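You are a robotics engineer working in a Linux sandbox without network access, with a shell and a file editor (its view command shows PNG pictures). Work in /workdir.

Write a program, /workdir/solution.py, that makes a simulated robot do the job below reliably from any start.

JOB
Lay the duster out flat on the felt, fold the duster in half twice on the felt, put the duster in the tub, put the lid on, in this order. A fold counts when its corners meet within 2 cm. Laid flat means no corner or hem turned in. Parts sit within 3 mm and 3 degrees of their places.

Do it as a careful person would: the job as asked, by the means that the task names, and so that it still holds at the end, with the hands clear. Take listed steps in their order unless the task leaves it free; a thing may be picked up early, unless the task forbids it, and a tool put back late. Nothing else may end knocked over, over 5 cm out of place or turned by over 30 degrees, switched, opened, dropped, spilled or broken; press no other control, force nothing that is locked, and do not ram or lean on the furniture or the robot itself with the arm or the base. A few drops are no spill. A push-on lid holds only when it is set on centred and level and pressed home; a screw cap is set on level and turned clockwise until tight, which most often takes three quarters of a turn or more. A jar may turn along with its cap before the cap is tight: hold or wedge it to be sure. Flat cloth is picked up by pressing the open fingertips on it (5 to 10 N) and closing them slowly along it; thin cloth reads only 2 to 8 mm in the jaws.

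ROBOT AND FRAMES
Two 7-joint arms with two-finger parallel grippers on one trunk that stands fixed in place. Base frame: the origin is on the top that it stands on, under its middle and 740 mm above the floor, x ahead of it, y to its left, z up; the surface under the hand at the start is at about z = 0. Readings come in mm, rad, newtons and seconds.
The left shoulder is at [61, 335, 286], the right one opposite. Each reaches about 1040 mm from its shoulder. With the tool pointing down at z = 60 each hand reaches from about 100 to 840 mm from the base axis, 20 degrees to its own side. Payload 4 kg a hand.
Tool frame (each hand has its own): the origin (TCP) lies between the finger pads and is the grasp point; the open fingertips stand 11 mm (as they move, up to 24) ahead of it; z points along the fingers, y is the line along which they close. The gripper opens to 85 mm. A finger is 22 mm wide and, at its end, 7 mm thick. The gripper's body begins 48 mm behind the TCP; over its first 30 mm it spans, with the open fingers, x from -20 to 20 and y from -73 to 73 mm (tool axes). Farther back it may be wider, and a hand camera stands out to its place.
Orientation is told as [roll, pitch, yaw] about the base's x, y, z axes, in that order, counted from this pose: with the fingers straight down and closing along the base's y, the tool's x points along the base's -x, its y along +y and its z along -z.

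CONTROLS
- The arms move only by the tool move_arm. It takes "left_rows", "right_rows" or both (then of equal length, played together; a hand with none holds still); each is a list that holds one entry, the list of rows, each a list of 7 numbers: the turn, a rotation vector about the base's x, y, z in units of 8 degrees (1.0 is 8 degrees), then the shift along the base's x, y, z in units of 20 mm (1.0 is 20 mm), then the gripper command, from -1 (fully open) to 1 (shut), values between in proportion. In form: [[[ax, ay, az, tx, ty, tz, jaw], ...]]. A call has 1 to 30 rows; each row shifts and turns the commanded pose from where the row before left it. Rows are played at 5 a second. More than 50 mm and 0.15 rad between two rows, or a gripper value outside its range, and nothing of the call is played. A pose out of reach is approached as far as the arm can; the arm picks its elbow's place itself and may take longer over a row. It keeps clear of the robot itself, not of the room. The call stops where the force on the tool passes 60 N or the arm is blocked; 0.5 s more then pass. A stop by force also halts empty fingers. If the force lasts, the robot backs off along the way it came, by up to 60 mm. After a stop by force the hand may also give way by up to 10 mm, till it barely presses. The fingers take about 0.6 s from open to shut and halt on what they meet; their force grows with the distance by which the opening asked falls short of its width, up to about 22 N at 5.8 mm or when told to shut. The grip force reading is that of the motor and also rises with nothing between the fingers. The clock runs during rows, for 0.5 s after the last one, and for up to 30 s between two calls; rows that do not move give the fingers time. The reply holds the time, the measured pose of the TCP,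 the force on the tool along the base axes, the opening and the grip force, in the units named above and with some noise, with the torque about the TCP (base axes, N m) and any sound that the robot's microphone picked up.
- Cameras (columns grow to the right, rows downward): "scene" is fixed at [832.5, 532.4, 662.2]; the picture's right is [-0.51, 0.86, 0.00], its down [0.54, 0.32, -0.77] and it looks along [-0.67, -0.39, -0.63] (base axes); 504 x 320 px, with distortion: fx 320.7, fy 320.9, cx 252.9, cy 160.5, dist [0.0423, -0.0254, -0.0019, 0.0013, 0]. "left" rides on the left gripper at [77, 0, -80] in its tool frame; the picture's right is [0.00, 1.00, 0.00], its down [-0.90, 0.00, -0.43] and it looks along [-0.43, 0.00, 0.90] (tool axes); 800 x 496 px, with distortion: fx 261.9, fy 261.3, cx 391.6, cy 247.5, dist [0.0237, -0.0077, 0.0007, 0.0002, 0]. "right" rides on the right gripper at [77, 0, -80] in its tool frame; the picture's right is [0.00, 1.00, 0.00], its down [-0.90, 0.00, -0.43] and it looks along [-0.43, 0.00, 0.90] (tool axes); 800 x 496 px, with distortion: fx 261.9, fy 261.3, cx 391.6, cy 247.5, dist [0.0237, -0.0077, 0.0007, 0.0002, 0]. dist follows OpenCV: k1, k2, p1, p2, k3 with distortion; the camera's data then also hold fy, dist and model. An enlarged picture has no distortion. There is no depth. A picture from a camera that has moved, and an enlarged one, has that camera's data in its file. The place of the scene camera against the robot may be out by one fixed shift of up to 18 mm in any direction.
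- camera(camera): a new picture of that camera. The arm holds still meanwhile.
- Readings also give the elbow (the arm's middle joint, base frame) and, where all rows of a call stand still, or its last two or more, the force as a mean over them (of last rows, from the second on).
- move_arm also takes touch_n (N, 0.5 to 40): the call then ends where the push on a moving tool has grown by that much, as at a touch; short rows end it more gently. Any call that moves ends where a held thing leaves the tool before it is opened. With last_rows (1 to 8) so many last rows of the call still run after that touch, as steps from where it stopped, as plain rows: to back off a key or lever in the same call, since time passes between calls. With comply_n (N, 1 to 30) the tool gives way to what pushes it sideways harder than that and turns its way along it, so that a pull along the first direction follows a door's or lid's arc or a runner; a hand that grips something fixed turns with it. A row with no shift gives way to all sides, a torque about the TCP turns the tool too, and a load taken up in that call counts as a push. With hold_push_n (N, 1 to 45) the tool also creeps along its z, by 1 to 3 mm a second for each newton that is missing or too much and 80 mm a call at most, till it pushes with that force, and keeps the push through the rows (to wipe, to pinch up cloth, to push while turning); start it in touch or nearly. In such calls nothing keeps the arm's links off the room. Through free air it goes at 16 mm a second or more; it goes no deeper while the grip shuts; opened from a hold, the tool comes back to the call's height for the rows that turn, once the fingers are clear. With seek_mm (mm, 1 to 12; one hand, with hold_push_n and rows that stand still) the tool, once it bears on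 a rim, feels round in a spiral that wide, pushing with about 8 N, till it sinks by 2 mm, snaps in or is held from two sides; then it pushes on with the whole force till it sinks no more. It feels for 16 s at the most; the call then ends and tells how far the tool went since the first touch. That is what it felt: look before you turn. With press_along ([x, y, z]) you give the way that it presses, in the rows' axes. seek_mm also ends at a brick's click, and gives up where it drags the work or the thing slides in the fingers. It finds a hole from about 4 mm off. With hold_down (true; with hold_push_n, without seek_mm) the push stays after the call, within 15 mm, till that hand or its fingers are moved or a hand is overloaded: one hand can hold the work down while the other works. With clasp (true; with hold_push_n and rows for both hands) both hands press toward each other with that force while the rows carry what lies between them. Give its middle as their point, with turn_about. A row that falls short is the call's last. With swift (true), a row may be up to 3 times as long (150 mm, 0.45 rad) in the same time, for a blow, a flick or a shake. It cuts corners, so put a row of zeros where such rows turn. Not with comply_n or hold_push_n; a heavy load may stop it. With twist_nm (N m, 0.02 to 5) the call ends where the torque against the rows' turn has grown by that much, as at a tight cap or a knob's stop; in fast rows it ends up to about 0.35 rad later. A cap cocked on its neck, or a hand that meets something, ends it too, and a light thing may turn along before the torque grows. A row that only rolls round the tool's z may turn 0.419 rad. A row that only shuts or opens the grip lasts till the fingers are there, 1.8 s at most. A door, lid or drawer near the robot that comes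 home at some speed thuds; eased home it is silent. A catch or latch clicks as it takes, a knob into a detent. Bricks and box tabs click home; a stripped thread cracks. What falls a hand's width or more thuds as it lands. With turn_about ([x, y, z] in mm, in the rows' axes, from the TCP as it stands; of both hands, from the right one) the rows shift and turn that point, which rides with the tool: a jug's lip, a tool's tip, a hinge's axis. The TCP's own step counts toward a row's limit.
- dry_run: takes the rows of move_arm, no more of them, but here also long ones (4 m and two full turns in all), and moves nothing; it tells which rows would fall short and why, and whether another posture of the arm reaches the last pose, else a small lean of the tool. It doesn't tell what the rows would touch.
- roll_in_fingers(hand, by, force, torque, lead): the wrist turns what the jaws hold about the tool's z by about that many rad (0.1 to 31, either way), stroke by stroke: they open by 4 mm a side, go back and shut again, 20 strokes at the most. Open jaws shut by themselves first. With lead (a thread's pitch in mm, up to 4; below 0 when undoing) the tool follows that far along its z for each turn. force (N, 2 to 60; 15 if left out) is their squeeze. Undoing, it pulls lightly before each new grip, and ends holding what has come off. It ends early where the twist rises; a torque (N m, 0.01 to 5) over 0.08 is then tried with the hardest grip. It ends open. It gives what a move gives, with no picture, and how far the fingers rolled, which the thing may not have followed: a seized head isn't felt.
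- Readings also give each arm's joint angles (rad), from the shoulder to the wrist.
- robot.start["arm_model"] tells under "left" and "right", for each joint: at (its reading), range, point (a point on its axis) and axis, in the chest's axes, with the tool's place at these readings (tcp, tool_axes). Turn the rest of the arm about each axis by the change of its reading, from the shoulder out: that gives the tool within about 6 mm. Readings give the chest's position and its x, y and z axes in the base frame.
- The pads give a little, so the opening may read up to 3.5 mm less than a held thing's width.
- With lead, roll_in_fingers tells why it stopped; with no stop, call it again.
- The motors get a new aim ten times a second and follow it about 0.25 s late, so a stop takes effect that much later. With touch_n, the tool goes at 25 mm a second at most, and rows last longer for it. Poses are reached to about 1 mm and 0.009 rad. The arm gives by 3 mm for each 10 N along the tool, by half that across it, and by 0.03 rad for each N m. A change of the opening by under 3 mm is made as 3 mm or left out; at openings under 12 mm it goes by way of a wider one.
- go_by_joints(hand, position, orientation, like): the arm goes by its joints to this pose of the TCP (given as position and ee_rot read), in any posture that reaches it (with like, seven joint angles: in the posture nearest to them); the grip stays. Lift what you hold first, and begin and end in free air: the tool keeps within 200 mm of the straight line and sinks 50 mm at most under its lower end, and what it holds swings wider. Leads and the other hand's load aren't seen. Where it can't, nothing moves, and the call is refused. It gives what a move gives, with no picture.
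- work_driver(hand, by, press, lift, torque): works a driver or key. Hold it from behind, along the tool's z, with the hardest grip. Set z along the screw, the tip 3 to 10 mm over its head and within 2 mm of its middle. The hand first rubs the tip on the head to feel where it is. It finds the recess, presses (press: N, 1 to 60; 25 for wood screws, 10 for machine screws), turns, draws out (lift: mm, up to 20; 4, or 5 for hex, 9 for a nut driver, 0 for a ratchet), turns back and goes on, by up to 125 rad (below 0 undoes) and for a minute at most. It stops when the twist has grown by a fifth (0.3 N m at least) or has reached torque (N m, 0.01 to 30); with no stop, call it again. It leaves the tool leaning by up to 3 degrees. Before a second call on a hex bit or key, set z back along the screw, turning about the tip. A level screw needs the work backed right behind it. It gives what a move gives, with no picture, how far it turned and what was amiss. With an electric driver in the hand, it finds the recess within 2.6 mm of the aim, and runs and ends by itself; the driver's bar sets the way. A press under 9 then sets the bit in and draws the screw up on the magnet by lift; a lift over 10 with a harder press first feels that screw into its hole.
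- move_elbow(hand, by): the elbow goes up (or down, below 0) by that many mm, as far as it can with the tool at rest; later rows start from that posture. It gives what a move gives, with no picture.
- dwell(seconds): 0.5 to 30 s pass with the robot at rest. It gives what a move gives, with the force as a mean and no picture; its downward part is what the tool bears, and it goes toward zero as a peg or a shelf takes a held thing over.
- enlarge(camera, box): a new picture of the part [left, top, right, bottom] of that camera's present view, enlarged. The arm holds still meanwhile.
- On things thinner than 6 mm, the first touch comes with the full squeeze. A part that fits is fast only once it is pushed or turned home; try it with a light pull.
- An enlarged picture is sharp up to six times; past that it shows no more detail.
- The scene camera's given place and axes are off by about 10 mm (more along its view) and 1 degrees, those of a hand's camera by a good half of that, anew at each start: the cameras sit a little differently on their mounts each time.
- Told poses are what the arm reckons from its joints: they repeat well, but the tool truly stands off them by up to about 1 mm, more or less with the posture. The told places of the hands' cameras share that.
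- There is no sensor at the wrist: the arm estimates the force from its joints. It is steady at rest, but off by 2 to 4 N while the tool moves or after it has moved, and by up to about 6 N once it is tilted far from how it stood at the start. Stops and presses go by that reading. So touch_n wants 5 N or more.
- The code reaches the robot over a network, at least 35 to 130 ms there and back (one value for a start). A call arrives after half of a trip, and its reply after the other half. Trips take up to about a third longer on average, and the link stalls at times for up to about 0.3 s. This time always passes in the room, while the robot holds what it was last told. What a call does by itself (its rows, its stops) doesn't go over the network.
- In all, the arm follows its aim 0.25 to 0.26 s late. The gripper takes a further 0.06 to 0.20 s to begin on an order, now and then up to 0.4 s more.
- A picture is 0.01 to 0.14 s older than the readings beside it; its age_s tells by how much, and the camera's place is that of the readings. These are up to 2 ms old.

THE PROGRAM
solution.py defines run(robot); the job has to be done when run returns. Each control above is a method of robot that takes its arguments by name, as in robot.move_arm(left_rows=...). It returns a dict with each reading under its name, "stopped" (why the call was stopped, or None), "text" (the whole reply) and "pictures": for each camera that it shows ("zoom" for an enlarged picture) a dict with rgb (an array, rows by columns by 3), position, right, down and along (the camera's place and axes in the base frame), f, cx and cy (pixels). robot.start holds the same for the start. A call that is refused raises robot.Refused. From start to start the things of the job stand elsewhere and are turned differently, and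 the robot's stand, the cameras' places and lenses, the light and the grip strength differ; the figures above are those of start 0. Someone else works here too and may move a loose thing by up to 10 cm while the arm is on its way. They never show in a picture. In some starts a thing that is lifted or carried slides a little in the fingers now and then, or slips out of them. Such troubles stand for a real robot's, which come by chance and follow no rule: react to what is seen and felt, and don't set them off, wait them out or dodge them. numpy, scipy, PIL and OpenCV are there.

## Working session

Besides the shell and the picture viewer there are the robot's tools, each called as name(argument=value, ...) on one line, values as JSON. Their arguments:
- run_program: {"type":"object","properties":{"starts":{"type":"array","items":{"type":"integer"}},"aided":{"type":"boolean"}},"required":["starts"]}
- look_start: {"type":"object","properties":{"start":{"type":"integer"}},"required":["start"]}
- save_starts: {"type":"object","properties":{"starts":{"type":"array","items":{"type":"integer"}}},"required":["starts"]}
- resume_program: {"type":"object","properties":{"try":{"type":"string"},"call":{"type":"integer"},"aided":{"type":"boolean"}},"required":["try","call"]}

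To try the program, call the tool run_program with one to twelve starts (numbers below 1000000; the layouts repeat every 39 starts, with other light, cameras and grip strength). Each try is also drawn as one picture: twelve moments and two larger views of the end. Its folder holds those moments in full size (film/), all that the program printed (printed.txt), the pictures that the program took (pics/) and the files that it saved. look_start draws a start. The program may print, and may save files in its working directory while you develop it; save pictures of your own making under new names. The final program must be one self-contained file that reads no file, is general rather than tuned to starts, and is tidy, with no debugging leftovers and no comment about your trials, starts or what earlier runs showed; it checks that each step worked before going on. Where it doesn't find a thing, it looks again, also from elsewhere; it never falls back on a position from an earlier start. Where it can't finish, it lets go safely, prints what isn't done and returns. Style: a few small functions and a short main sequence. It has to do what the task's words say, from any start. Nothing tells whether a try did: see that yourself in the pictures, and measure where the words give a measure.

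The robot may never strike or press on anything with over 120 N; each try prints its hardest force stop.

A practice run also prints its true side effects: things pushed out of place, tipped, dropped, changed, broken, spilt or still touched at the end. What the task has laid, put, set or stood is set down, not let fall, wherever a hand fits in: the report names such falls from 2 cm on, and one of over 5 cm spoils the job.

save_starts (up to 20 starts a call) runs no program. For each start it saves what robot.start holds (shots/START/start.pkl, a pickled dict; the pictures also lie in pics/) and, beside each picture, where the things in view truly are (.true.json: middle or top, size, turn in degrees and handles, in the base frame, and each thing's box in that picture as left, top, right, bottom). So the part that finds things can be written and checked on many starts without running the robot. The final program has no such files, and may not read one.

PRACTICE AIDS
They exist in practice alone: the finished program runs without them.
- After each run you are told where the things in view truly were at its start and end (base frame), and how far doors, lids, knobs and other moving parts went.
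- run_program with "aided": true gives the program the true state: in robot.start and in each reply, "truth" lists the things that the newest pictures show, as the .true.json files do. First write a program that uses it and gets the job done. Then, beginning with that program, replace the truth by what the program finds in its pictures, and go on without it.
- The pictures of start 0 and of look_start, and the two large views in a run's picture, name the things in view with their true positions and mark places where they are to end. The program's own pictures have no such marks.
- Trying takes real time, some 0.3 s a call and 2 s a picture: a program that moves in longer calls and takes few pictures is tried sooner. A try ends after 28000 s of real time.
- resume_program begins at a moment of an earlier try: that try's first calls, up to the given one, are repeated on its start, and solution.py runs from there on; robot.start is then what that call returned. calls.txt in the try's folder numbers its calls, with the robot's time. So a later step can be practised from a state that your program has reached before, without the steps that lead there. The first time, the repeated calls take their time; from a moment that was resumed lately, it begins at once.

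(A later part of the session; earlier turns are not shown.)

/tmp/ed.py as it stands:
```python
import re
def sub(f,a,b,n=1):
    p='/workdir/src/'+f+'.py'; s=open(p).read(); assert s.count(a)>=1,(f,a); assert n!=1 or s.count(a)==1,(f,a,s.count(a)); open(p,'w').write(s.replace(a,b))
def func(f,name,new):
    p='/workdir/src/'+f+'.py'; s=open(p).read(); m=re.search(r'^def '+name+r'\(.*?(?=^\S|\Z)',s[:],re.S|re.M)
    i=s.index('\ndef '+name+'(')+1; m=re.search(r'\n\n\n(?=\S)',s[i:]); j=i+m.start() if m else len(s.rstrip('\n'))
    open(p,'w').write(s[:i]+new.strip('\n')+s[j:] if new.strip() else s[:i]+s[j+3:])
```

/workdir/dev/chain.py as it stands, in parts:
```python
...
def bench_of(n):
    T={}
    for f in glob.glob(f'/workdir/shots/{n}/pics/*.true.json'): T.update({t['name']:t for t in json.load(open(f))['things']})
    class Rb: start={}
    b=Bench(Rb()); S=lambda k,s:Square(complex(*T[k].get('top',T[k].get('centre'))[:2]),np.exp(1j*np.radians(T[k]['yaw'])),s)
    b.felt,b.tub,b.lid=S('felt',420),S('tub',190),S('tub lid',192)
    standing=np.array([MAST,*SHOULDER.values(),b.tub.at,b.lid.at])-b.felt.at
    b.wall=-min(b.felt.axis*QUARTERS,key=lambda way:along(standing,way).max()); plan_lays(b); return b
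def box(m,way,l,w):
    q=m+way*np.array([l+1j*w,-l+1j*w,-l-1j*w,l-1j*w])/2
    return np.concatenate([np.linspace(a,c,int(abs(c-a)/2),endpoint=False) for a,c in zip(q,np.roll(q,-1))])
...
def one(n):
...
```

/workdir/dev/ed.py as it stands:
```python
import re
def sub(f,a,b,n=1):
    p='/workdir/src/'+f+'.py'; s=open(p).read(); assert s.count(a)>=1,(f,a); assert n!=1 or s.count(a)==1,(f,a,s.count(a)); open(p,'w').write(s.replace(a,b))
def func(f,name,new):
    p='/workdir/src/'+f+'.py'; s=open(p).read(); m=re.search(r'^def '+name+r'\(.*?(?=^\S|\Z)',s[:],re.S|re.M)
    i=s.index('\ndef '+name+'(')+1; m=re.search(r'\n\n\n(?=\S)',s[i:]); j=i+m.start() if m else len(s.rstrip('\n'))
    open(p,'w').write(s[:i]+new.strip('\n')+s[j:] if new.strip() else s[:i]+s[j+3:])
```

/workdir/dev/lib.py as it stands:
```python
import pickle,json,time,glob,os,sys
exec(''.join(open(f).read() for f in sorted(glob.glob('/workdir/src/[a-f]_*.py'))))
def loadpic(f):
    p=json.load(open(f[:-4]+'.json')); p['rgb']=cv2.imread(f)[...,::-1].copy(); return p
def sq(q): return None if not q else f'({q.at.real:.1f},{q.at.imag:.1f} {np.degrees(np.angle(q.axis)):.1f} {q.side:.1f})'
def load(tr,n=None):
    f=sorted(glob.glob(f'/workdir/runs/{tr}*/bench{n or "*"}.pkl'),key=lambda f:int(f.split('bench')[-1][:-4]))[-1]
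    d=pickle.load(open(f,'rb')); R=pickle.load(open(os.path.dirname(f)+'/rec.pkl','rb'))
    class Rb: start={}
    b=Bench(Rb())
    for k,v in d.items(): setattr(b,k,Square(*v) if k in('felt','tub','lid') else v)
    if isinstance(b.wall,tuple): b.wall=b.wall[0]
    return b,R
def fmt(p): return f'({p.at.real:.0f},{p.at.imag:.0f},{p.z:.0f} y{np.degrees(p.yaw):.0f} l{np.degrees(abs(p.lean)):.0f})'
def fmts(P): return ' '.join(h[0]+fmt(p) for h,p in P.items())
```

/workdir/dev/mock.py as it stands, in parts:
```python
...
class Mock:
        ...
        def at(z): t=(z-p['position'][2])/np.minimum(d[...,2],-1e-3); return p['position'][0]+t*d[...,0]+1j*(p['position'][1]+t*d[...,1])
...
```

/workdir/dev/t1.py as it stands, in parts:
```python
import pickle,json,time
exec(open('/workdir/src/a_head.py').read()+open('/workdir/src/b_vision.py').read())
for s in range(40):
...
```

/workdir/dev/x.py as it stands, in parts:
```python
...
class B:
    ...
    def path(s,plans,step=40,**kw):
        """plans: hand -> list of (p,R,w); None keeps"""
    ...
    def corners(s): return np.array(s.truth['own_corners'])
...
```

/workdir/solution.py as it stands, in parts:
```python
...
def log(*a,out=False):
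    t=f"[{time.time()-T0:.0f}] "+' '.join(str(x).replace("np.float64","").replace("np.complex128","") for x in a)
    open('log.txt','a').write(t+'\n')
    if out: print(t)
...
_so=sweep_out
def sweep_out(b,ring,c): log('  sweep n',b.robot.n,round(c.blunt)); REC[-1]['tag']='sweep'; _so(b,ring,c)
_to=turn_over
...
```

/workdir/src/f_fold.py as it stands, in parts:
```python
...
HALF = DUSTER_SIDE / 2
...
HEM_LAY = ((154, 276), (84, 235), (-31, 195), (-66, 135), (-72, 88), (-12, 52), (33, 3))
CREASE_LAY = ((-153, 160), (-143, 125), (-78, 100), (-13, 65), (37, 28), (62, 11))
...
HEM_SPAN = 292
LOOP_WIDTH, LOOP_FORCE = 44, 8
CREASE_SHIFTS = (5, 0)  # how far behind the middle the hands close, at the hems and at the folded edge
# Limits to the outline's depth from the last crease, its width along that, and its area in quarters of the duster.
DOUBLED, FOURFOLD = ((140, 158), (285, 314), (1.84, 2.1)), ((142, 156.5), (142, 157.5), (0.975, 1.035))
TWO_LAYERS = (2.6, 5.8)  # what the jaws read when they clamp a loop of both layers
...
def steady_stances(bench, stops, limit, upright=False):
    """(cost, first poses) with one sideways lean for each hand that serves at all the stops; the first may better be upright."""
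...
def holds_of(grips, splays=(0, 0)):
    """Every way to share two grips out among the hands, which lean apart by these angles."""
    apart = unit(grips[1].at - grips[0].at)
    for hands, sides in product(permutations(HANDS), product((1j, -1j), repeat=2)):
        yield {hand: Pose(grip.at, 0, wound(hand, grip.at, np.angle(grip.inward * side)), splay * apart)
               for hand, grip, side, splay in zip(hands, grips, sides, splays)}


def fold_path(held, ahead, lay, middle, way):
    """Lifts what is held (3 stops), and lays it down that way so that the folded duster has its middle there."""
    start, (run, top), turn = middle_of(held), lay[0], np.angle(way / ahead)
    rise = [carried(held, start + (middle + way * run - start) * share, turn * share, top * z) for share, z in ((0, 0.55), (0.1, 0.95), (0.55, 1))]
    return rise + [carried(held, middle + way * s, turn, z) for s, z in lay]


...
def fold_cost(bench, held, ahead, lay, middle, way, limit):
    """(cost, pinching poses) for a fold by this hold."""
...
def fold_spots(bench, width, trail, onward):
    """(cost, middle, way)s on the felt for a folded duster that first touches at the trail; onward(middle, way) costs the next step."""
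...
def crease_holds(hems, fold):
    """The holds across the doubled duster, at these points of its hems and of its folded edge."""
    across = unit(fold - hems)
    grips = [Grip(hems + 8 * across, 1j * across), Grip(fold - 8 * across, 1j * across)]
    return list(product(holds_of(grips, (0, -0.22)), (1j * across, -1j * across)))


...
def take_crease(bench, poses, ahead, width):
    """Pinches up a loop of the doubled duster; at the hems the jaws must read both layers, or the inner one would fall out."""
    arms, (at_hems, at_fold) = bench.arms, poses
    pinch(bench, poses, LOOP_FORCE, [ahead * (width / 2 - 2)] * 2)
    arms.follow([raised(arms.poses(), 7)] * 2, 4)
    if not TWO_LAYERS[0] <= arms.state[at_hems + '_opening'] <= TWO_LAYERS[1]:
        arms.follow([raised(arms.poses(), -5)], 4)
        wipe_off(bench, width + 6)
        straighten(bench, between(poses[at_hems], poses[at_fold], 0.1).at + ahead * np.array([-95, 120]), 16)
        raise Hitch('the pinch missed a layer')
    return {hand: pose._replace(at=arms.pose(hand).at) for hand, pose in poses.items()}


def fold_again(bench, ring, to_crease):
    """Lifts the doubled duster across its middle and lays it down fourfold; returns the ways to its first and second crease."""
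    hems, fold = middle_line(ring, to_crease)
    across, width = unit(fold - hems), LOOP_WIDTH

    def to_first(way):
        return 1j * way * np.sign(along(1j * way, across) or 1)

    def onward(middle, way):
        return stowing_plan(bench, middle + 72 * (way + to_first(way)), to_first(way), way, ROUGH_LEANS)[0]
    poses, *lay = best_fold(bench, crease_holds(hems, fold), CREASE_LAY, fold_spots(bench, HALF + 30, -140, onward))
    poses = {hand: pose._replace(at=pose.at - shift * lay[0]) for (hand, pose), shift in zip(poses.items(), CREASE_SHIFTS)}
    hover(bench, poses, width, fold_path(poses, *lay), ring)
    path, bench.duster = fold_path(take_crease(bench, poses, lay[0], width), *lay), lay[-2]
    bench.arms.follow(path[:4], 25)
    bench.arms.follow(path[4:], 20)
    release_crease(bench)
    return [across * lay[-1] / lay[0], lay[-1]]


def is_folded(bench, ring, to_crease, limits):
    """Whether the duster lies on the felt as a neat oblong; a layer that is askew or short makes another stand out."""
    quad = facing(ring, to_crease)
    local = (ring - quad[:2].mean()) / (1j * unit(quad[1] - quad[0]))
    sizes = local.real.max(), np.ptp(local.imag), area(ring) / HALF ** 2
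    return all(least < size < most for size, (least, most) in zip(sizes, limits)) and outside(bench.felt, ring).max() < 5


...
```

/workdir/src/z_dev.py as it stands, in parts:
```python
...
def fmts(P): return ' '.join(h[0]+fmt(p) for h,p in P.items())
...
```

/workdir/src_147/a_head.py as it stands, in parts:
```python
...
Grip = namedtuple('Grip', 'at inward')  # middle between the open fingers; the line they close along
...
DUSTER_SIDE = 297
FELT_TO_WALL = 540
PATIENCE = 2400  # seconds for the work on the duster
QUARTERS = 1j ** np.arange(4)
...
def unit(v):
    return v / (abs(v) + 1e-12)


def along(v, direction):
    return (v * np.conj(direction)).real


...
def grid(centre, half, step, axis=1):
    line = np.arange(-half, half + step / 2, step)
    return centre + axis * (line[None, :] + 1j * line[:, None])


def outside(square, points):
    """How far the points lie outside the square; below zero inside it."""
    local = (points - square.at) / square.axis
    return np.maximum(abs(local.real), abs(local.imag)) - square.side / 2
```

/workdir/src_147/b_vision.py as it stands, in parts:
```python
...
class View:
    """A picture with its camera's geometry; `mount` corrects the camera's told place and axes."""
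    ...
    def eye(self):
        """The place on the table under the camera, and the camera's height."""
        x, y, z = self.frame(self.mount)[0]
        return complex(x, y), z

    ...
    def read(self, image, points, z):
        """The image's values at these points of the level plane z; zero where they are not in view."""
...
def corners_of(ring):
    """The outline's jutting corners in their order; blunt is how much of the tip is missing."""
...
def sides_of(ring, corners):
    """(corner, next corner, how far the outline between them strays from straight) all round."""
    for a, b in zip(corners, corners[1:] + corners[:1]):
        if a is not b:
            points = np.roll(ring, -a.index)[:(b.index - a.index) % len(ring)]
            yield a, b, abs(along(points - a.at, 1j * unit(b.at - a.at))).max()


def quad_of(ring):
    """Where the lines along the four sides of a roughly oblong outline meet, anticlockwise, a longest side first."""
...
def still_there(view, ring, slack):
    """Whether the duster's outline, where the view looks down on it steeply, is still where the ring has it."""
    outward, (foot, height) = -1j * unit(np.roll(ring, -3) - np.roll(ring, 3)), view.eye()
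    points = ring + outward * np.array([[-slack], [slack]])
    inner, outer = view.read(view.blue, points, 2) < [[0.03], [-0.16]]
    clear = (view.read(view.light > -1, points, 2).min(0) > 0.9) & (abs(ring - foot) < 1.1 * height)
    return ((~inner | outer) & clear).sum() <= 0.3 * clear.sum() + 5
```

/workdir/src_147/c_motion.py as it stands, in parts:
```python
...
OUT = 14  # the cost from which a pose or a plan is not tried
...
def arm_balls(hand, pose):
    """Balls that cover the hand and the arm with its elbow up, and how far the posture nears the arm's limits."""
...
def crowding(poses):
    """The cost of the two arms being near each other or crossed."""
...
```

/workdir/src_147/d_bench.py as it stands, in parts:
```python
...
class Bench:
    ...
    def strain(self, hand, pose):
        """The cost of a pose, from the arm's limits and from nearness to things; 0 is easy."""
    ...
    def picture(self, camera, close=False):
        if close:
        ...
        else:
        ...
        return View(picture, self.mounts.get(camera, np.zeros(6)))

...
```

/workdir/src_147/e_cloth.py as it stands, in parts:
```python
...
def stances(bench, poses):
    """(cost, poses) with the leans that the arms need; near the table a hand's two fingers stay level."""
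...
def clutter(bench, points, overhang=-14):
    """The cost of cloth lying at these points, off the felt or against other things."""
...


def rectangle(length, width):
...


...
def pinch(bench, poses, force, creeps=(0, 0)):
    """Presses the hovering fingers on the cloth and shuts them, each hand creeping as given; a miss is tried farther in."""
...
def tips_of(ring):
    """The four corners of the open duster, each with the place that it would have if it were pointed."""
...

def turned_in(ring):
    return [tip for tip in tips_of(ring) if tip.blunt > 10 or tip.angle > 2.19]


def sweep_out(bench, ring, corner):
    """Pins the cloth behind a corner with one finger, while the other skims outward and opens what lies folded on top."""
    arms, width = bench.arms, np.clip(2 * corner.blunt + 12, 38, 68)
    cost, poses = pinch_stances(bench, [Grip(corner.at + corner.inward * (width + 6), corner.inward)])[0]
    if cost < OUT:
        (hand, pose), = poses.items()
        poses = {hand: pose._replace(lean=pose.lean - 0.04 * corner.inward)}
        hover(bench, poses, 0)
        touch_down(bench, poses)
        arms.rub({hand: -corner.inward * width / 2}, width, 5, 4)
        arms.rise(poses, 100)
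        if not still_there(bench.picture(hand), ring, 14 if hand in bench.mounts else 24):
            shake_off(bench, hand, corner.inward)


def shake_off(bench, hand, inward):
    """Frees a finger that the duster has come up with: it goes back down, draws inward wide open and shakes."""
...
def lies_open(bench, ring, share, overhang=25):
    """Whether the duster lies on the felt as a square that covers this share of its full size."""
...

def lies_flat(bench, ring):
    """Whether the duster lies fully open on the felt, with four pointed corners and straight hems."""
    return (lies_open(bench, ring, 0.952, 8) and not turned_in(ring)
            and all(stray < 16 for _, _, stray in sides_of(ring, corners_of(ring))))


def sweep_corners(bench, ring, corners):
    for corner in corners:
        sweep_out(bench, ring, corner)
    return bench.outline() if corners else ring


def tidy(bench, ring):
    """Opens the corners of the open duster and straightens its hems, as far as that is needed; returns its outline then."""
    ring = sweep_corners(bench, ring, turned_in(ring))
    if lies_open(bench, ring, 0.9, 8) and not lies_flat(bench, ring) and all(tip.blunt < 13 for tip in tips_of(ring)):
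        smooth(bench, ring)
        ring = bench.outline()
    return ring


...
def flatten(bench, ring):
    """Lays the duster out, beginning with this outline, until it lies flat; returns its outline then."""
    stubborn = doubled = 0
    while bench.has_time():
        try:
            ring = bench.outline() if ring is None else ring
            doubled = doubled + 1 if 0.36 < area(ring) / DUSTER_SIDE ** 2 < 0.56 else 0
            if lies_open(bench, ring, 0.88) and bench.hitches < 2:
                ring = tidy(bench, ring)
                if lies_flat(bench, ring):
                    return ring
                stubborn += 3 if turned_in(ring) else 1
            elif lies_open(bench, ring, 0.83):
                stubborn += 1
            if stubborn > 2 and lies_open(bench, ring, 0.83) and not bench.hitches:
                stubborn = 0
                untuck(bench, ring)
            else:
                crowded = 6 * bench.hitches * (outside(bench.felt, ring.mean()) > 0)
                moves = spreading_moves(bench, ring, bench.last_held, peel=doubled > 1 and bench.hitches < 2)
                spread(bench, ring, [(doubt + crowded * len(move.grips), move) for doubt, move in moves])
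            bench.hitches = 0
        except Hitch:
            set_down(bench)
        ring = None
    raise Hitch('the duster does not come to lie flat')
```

```bash
cd /workdir; python - <<'E'
exec(open('dev/ed.py').read())
# hook check
s=open('src/b_vision.py').read().rstrip('\n')
s+='''


def lifted(view, ring):
    """Whether much of the duster shows far outside the ring, as when it hangs on a finger."""
    points, outline = grid(view.eye()[0], 220, 4), np.float32(np.c_[ring.real, ring.imag])
    cloth = points[(view.read(view.blue, points, 2) < -0.16) & (view.read(view.warm, points, 2) > 0.5)]
    return sum(cv2.pointPolygonTest(outline, (at.real, at.imag), True) < -25 for at in cloth) * 4 ** 2 > 2900

'''
open('src/b_vision.py','w').write(s)
sub('e_cloth','''    """Pins the cloth behind a corner with one finger, while the other skims outward and opens what lies folded on top."""''',
'''    """Pins the cloth behind a corner with one finger, while the other skims outward and opens what lies folded on top.

    Tells whether the duster was dragged along."""''')
sub('e_cloth','''        if not still_there(bench.picture(hand), ring, 14 if hand in bench.mounts else 24):
            shake_off(bench, hand, corner.inward)
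''','''        view = bench.picture(hand)
        if lifted(view, ring):
            shake_off(bench, hand, corner.inward)
        return not still_there(view, ring, 14 if hand in bench.mounts else 24)
''')
func('e_cloth','sweep_corners','''
def sweep_corners(bench, ring, corners):
    """Sweeps these corners open; returns the outline then."""
    for corner in corners:
        dragged = sweep_out(bench, ring, min(tips_of(ring), key=lambda tip: abs(tip.at - corner.at)))
        if dragged or corner is corners[-1]:
            ring = bench.outline()
    return ring
''')
func('e_cloth','turned_in','''
def turned_in(ring, worn=0):
    """The corners that are not pointed; worn (0 to 1) allows for the creases that handling leaves in the tips."""
    return [tip for tip in tips_of(ring) if tip.blunt > 10 + 2 * worn or tip.angle > 2.19 + 0.15 * worn]
''')
func('e_cloth','lies_flat','''
def lies_flat(bench, ring, worn):
    """Whether the duster lies fully open on the felt, with four pointed corners and straight hems."""
    return (lies_open(bench, ring, 0.952 - 0.014 * worn, 8 + 4 * worn) and not turned_in(ring, worn)
            and all(stray < 16 for _, _, stray in sides_of(ring, corners_of(ring))))
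''')
sub('e_cloth','def tidy(bench, ring):','def tidy(bench, ring, worn):')
sub('e_cloth','not lies_flat(bench, ring) and all','not lies_flat(bench, ring, worn) and all')
sub('e_cloth','stubborn = doubled = 0','stubborn = doubled = worn = 0')
sub('e_cloth','''                ring = tidy(bench, ring)
                if lies_flat(bench, ring):
                    return ring
                stubborn += 3 if turned_in(ring) else 1
''','''                ring, worn = tidy(bench, ring, worn), min(worn + 0.25, 1)
                if lies_flat(bench, ring, worn):
                    return ring
                stubborn += 3 if turned_in(ring, 1) else 1
''')
sub('f_fold','''LOOP_WIDTH, LOOP_FORCE = 44, 8
''','''LOOP_WIDTH, LOOP_FORCE = 46, 8
''')
sub('f_fold','((142, 156.5), (142, 157.5), (0.975, 1.035))','((142, 157.5), (142, 158.5), (0.975, 1.037))')
sub('f_fold','pinch(bench, poses, LOOP_FORCE, [','pinch(bench, poses, LOOP_FORCE + min(bench.hitches, 3), [')
sub('f_fold','unit(fold - hems), LOOP_WIDTH\n','unit(fold - hems), LOOP_WIDTH + 3 * min(bench.hitches, 2)\n')
sub('f_fold','outside(bench.felt, ring).max() < 5','outside(bench.felt, ring).max() < 14')
sub('z_dev','def sweep_out(b,ring,c): log(\'  sweep n\',b.robot.n,round(c.blunt)); REC[-1][\'tag\']=\'sweep\'; _so(b,ring,c)','def sweep_out(b,ring,c): log(\'  sweep n\',b.robot.n,round(c.blunt)); REC[-1][\'tag\']=\'sweep\'; return _so(b,ring,c)')
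sub('a_head','PATIENCE = 2400','PATIENCE = 2450')
E
cat > dev/final.sh <<'E'
#!/bin/bash
cd /workdir/src; cat a_head.py b_vision.py c_motion.py d_bench.py e_cloth.py f_fold.py f_tub.py > /workdir/solution.py; python -c "exec(open('/workdir/solution.py').read())"
E
bash dev/build.sh; python - <<'E'
import sys,pickle; sys.path.insert(0,'/workdir/dev')
from lib import *
out=pickle.load(open('/tmp/hook.pkl','rb')); hits=[]
for o in out:
    d='/workdir/runs/147_start'+o[0]; R=pickle.load(open(d+'/rec.pkl','rb')); r=[x for x in R if x['n']<=o[1]][-1]
    B=pickle.load(open(d+f"/bench{r['n']}.pkl",'rb')); v=View(loadpic(o[-1]),B['mounts'].get('left' if 'left' in o[-1] else 'right',np.zeros(6)))
    t=time.time()
    if lifted(v,r['ring']): hits.append((o[0],o[1],round(time.time()-t,2)))
print(hits)
E
N=4 timeout 70 python dev/mock.py 5 2>&1 | tail -8; python -m pyflakes --version 2>/dev/null
```

```text
[('161', 773, 0.02), ('170', 638, 0.02), ('170', 871, 0.01), ('177', 271, 0.02), ('182', 379, 0.02)]
== start 5
[23] HITCH 109 a corner stays tucked under
[23] EXC SystemError('enough') [('run', 1678), ('fold_and_stow', 1514), ('has_time', 511), ('g', 1701), ('dwell', 33)]
[23] end t 120.0 calls 114 [(0.19), (0.4), (0.98), (1.0)]
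```

```bash
cd /workdir; cp -r src src_148; cat dev/chain.py; sed -n 1,45p dev/mock.py | cut -c1-220
```

```text
exec(open('/workdir/dev/lib.py').read())
from multiprocessing import Pool
def bench_of(n):
    T={}
    for f in glob.glob(f'/workdir/shots/{n}/pics/*.true.json'): T.update({t['name']:t for t in json.load(open(f))['things']})
    class Rb: start={}
    b=Bench(Rb()); S=lambda k,s:Square(complex(*T[k].get('top',T[k].get('centre'))[:2]),np.exp(1j*np.radians(T[k]['yaw'])),s)
    b.felt,b.tub,b.lid=S('felt',420),S('tub',190),S('tub lid',192)
    standing=np.array([MAST,*SHOULDER.values(),b.tub.at,b.lid.at])-b.felt.at
    b.wall=-min(b.felt.axis*QUARTERS,key=lambda way:along(standing,way).max()); plan_lays(b); return b
def box(m,way,l,w):
    q=m+way*np.array([l+1j*w,-l+1j*w,-l-1j*w,l-1j*w])/2
    return np.concatenate([np.linspace(a,c,int(abs(c-a)/2),endpoint=False) for a,c in zip(q,np.roll(q,-1))])
class Stop(Exception): pass
G=globals(); _bf=best_fold; GOT=[]
def best_fold(b,holds,lay,spots):
    r=_bf(b,holds,lay,spots); sc=[c for c,m,w in spots if m==r[3] and w==r[4]][0]; GOT.append((r,sc,fold_cost(b,r[0],*r[1:],99)[0])); raise Stop
def one(n):
    t0=time.time(); b=bench_of(n); _,m,w=b.hem.spots[0]; out=dict(n=n,felt=b.felt,tub=b.tub,lid=b.lid,rings=[box(m,w,291,291)],txt=''); GOT.clear()
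    try:
        try: fold_once(b,out['rings'][0])
        except Stop: pass
        (P,ahead,lay,m,w),sc,fc=GOT[-1]; out['txt']+=f'f1 {sc:.1f}+{fc:.1f} {time.time()-t0:.0f}s '; t0=time.time(); out['rings'].append(box(m,w,148,297))
        try: fold_again(b,out['rings'][1],-w)
        except Stop: pass
        (P,ahead,lay,m,w2),sc,fc=GOT[-1]; out['txt']+=f'f2 {sc:.1f}+{fc:.1f} {time.time()-t0:.0f}s turn {np.degrees(np.angle(w2/ahead)):.0f} '; out['rings'].append(box(m,w2,148,148)); f=-w*w2/ahead
        c,h,p,path=stowing_plan(b,m+74*(w2+f),f,w2,TUB_LEANS); out['txt']+=f'stow {c:.1f} {h}'
        if h: out['path']=[p]+path; out['txt']+=f' {fmt(p)} {fmt(path[-1])}'
    except Hitch as e: out['txt']+=str(e)
    return {k:tuple(v) if isinstance(v,Square) else [tuple(x) for x in v] if k=='path' else v for k,v in out.items()}
if __name__=='__main__':
    R=Pool(os.cpu_count()).map(one,[int(x) for x in sys.argv[1:]] or range(39),1); W=np.full((5*260,8*250,3),255,np.uint8)
    for i,r in enumerate(R):
        print(r['n'],r['txt']); ox,oy=(i%8)*250,(i//8)*260; c0=r['felt'][0]
        def px(z): z=z-c0; return (int(ox+140-z.imag*0.3),int(oy+150-z.real*0.3))
        for k,col in(('felt',(120,120,120)),('tub',(0,0,255)),('lid',(150,150,0))):
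            c,a,s=r[k]; cv2.polylines(W,[np.array([px(c+a*s/2*k) for k in(1+1j,-1+1j,-1-1j,1-1j)])],True,col,1)
        for ring,col in zip(r['rings'][1:],((0,200,255),(0,120,200))): cv2.polylines(W,[np.array([px(z) for z in ring])],True,col,1)
        if 'path' in r: cv2.polylines(W,[np.array([px(p[0]) for p in r['path']])],False,(255,0,0),2)
        cv2.putText(W,str(r['n']),(ox+5,oy+20),0,0.6,(0,0,0),2)
    cv2.imwrite('/workdir/view/m.png',W)
# kinematic stand-in robot with a painted table, to catch plain errors
import os,pickle,json,sys,numpy as np,cv2
from scipy.spatial.transform import Rotation as R
class Mock:
    class Refused(Exception): pass
    def __init__(s,n):
        s.start=pickle.load(open(f'/workdir/shots/{n}/start.pkl','rb')); s.st=dict(s.start); s.T={t['name']:t for t in json.load(open(f'/workdir/shots/{n}/pics/000_scene.true.json'))['things']}
        c=complex(*s.T['duster']['centre'][:2]); s.cloth=c+np.array([90,40+70j,-90+30j,-60-60j,30-70j]); s.lays=0; s.T={k:dict(v) for k,v in s.T.items()}
    def paint(s,p):
        H,W=p['rgb'].shape[:2]; v,u=np.mgrid[:H,:W]; d=((u-p['cx'])/p['f'])[...,None]*p['right']+((v-p['cy'])/p['f'])[...,None]*p['down']+p['along']
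        def at(z): t=(z-p['position'][2])/np.minimum(d[...,2],-1e-3); return p['position'][0]+t*d[...,0]+1j*(p['position'][1]+t*d[...,1])
        def loc(n,z): t=s.T[n]; return (at(z)-complex(*t.get('top',t.get('centre'))[:2]))*np.exp(-1j*np.radians(t['yaw']))
        box=lambda q,h:(abs(q.real)<h)&(abs(q.imag)<h)
        im=np.zeros((H,W,3),np.uint8)+np.uint8([70,50,40]); q=loc('felt',0); im[(q.imag>-225)&(q.imag<540)&(abs(q.real)<800)]=200,165,113; im[box(q,210)]=98,99,100
        a=at(2); m=np.ones((H,W),bool)
        for i in range(len(s.cloth)): m&=((a-s.cloth[i-1])/(s.cloth[i]-s.cloth[i-1])).imag>0
        im[m]=200,165,80; im[box(loc('tub lid',s.T['tub lid'].get('z',10)),96)]=50,150,140
        if 'z' not in s.T['tub lid']: im[box(loc('tub',50),95)]=225,225,222
        p=dict(p,rgb=cv2.GaussianBlur(im,(0,0),0.8)); p.pop('dist',None); return p
    def cam(s,c):
        p=dict(s.start['pictures'][c])
        if c!='scene':
            M=R.from_euler('xyz',s.st[c+'_ee_rot']).as_matrix()@np.diag([-1,1,-1])
            p.update(position=s.st[c+'_position']+M@[77,0,-80],right=M@[0,1,0],down=M@[-.9023,0,-.431],along=M@[-.431,0,.9023])
        return p
    def camera(s,camera): return {'pictures':{camera:s.paint(s.cam(camera))}}
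    def enlarge(s,camera,box):
        p=s.cam(camera); k=800/(box[2]-box[0]); p.update(f=p['f']*k,fy=p['f']*k,cx=(p['cx']-box[0])*k,cy=(p['cy']-box[1])*k); return {'pictures':{'zoom':s.paint(p)}}
    def dry_run(s,**k): return {}
    def move_elbow(s,**k): return s.st
    def dwell(s,**k):
        s.st=dict(s.st,t=s.st['t']+30); s.n=getattr(s,'n',0)+1
        if s.n>int(os.environ.get('N',3)): raise SystemError('enough')
        return s.st
    def move_arm(s,**k):
        s.st=st=dict(s.st); stop='touch_n' in k and len(k)==3 and st['left_position'][2]>200
        for h,sh,sg in (('left',61+335j,-1),('right',61-335j,1)):
            for r in k.get(h+'_rows',[[]])[0][:2 if stop else 99]:
                assert len(r)==7 and np.linalg.norm(r[3:6])*20<=50 and np.linalg.norm(r[:3])*np.radians(8)<=0.15 and abs(r[6])<=1,r
                st[h+'_position']=np.array(st[h+'_position'])+20*np.array(r[3:6]); rot=R.from_rotvec(np.radians(8)*np.array(r[:3]))*R.from_euler('xyz',st[h+'_ee_rot']); st[h+'_ee_rot']=rot.as_euler('xyz')
                was=st[h+'_opening']; st[h+'_opening']=max((1-r[6])*42.5,4.5); st[h+'_gripper_force']=20; st[h+'_contact_force']=[0,0,0]
                if was<5<st[h+'_opening'] and h==[x for x in ('left','right') if x+'_rows' in k][0]: s.lays+=1; s.laid()
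            p=st[h+'_position']; b=np.angle(complex(*p[:2])-sh); j=list(st[h+'_joint angles']); j[6]=sg*np.angle(np.exp(1j*(st[h+'_ee_rot'][2]-b+np.pi))); st[h+'_joint angles']=j; st[h+'_elbow']=[sh.real,sh.imag,700]
        st['stopped']='touch' if stop else None; return st
    def laid(s):
```

```bash
cd /workdir; cat > dev/hard.py <<'E'
import sys
exec(open('/workdir/dev/chain.py').read().split("if __name__")[0])
workable=lambda *a:True
def probe(a):
    global OUT
    n,o=a; OUT=o; r=one(n); return n,o,r['txt'],np.round(r['felt'][0]),np.round(r['tub'][0]),np.round(r['lid'][0])
if __name__=='__main__':
    for r in Pool(2).imap(probe,[(1,14),(8,14),(1,24),(8,24)]): print(r,flush=True)
E
timeout 100 python dev/hard.py
```

```text
(1, 14, 'f1 14.7+1.2 3s the hands do not reach to fold the duster', np.complex128(134-191j), np.complex128(278-461j), np.complex128(447-245j))
(8, 14, 'f1 14.7+0.5 15s the hands do not reach to fold the duster', np.complex128(417-474j), np.complex128(603-748j), np.complex128(782-469j))
(1, 24, 'f1 24.7+1.2 4s the hands do not reach to fold the duster', np.complex128(134-191j), np.complex128(278-461j), np.complex128(447-245j))
(8, 24, 'f1 24.7+0.5 16s the hands do not reach to fold the duster', np.complex128(417-474j), np.complex128(603-748j), np.complex128(782-469j))
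```

```bash
cd /workdir; cat > dev/hard2.py <<'E'
import sys
exec(open('/workdir/dev/chain.py').read().split("if __name__")[0])
def probe(n):
    b=bench_of(n); out=[]; best=60; L=[]
    spots=fold_spots(b,DUSTER_SIDE,125,lambda *s:0)
    L.append(f'{n} spots {len(spots)} axis {np.degrees(np.angle(b.felt.axis)):.0f} wall {np.degrees(np.angle(b.wall)):.0f} middle {b.middle:.0f}')
    allsp=[(clutter(b,m+w*rectangle(HALF+30,313),-10),m,w) for w in b.felt.axis*np.exp(2j*np.pi*np.arange(12)/12) for m in grid(b.felt.at,120,30,b.felt.axis).ravel()]
    for tag,S in (('std',spots),('all',[s for s in allsp if s[0]<5])):
        out=[]; best=70
        for sc,m,w in S:
            for held,ahead in crease_holds(m+73*w,m-73*w)[::2]:
                c,p=steady_stances(b,[held],best+4,True)
                if p: best=min(best,c); out.append((c,sc,m,w,p))
        for c,sc,m,w,p in sorted(out,key=cost_of)[:4]:
            L.append(f'  {tag} {c:.1f} sc {sc:.1f} m {m:.0f} w {np.degrees(np.angle(w)):.0f} {fmts(p)} strain {[round(b.strain(h,q),1) for h,q in p.items()]} crowd {crowding(p):.1f} ex {[np.round(arm_balls(h,q)[1],1).tolist() for h,q in p.items()]}')
    return '\n'.join(L)
if __name__=='__main__':
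    for r in Pool(2).imap(probe,[1,8]): print(r,flush=True)
E
timeout 100 python dev/hard2.py
```

```text
1 spots 20 axis -45 wall 45 middle 152-138j
  std 0.5 sc 2.4 m 171-154j w -165 l(108,-171,0 y-345 l0) r(234,-137,0 y-165 l13) strain [0, 0] crowd 0.5 ex [[-19.0, -12.7, -19.3, -13.9, -4.0, -4.6], [-37.2, -0.5, -23.1, -11.4, -8.7, -8.4]]
  std 7.7 sc 2.4 m 171-154j w -165 l(108,-171,0 y-165 l0) r(234,-137,0 y-165 l13) strain [0, 0] crowd 7.7 ex [[-19.0, -12.7, -19.3, -13.9, -2.3, -4.6], [-37.2, -0.5, -23.1, -11.4, -8.7, -8.4]]
  std 8.4 sc 0.9 m 171-154j w 15 r(234,-137,0 y-165 l14) l(108,-171,0 y-345 l13) strain [0, 0] crowd 0.1 ex [[-36.6, -0.9, -22.6, -11.5, -8.7, -8.4], [-17.4, -13.8, -17.4, -14.3, -4.7, -3.9]]
  std 8.4 sc 0.9 m 171-154j w 15 r(234,-137,0 y-165 l14) l(108,-171,0 y-165 l13) strain [0, 0] crowd 0.1 ex [[-36.6, -0.9, -22.6, -11.5, -8.7, -8.4], [-17.4, -13.8, -17.4, -14.3, -1.6, -3.9]]
  all 0.3 sc 2.0 m 176-149j w -165 l(114,-165,0 y-345 l0) r(239,-132,0 y-165 l13) strain [0, 0] crowd 0.3 ex [[-19.5, -12.4, -19.4, -13.8, -3.9, -4.7], [-36.5, -1.0, -22.8, -11.5, -8.7, -8.4]]
  all 2.9 sc 4.4 m 219-191j w 135 l(173,-145,0 y-225 l0) r(265,-237,0 y-225 l26) strain [0, np.float64(0.6)] crowd 0.0 ex [[-20.5, -11.7, -19.8, -13.6, -8.2, -5.3], [-39.1, 0.8, -21.5, -12.4, -7.2, -11.9]]
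  all 4.2 sc 2.6 m 113-127j w 165 l(50,-111,0 y-195 l0) r(176,-144,0 y-195 l26) strain [0, np.float64(1.9)] crowd 0.0 ex [[-25.2, -8.5, -21.6, -12.8, -4.3, -4.0], [-40.1, 1.4, -21.9, -12.3, -7.0, -9.3]]
  all 4.2 sc 2.6 m 113-127j w 165 l(50,-111,0 y-375 l0) r(176,-144,0 y-195 l26) strain [0, np.float64(1.9)] crowd 0.0 ex [[-25.2, -8.5, -21.6, -12.8, -2.0, -4.0], [-40.1, 1.4, -21.9, -12.3, -7.0, -9.3]]
8 spots 78 axis -45 wall 45 middle 417-456j
  std 2.3 sc 0.0 m 417-474j w -45 r(463,-520,0 y-225 l0) l(371,-428,0 y-225 l26) strain [0, 0] crowd 0.0 ex [[-25.5, -8.3, -21.7, -12.8, -9.2, -9.8], [-1.0, -24.7, -17.7, -17.6, -8.6, -5.7]]
  std 3.6 sc 0.0 m 380-437j w -45 r(426,-483,0 y-225 l0) l(334,-391,0 y-225 l19) strain [0, 0] crowd 3.1 ex [[-30.4, -5.1, -23.5, -12.0, -9.0, -10.1], [-2.3, -23.8, -16.6, -17.2, -8.5, -5.6]]
  std 3.6 sc 0.7 m 454-437j w -45 r(500,-483,0 y-225 l0) l(408,-391,0 y-225 l19) strain [0, np.float64(0.0)] crowd 3.1 ex [[-23.4, -9.7, -20.9, -13.1, -8.7, -10.4], [0.1, -25.4, -15.0, -17.7, -9.0, -6.1]]
  std 4.7 sc 0.9 m 491-474j w -45 r(537,-520,0 y-225 l0) l(445,-428,0 y-225 l26) strain [0, np.float64(2.4)] crowd 0.0 ex [[-18.7, -12.9, -19.1, -13.9, -8.9, -10.1], [1.6, -26.4, -15.8, -18.0, -9.1, -6.2]]
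  all 2.3 sc 0.0 m 417-474j w -45 r(463,-520,0 y-225 l0) l(371,-428,0 y-225 l26) strain [0, 0] crowd 0.0 ex [[-25.5, -8.3, -21.7, -12.8, -9.2, -9.8], [-1.0, -24.7, -17.7, -17.6, -8.6, -5.7]]
  all 2.3 sc 2.3 m 481-453j w -45 r(527,-499,0 y-225 l0) l(435,-407,0 y-225 l26) strain [0, 0] crowd 0.0 ex [[-20.4, -11.7, -19.8, -13.6, -8.8, -10.3], [-0.8, -24.8, -18.0, -17.6, -9.1, -6.1]]
  all 2.3 sc 0.9 m 417-432j w -105 r(400,-494,0 y-285 l0) l(434,-369,0 y-285 l26) strain [0, 0] crowd 0.0 ex [[-32.2, -3.8, -24.2, -11.7, -4.0, -9.8], [-0.4, -25.0, -15.0, -17.7, -6.5, -7.3]]
  all 2.3 sc 2.0 m 438-410j w -105 r(421,-473,0 y-285 l0) l(455,-348,0 y-285 l26) strain [0, 0] crowd 0.0 ex [[-31.1, -4.6, -23.8, -11.9, -3.7, -10.2], [-0.8, -24.8, -15.0, -17.6, -6.3, -7.5]]
```

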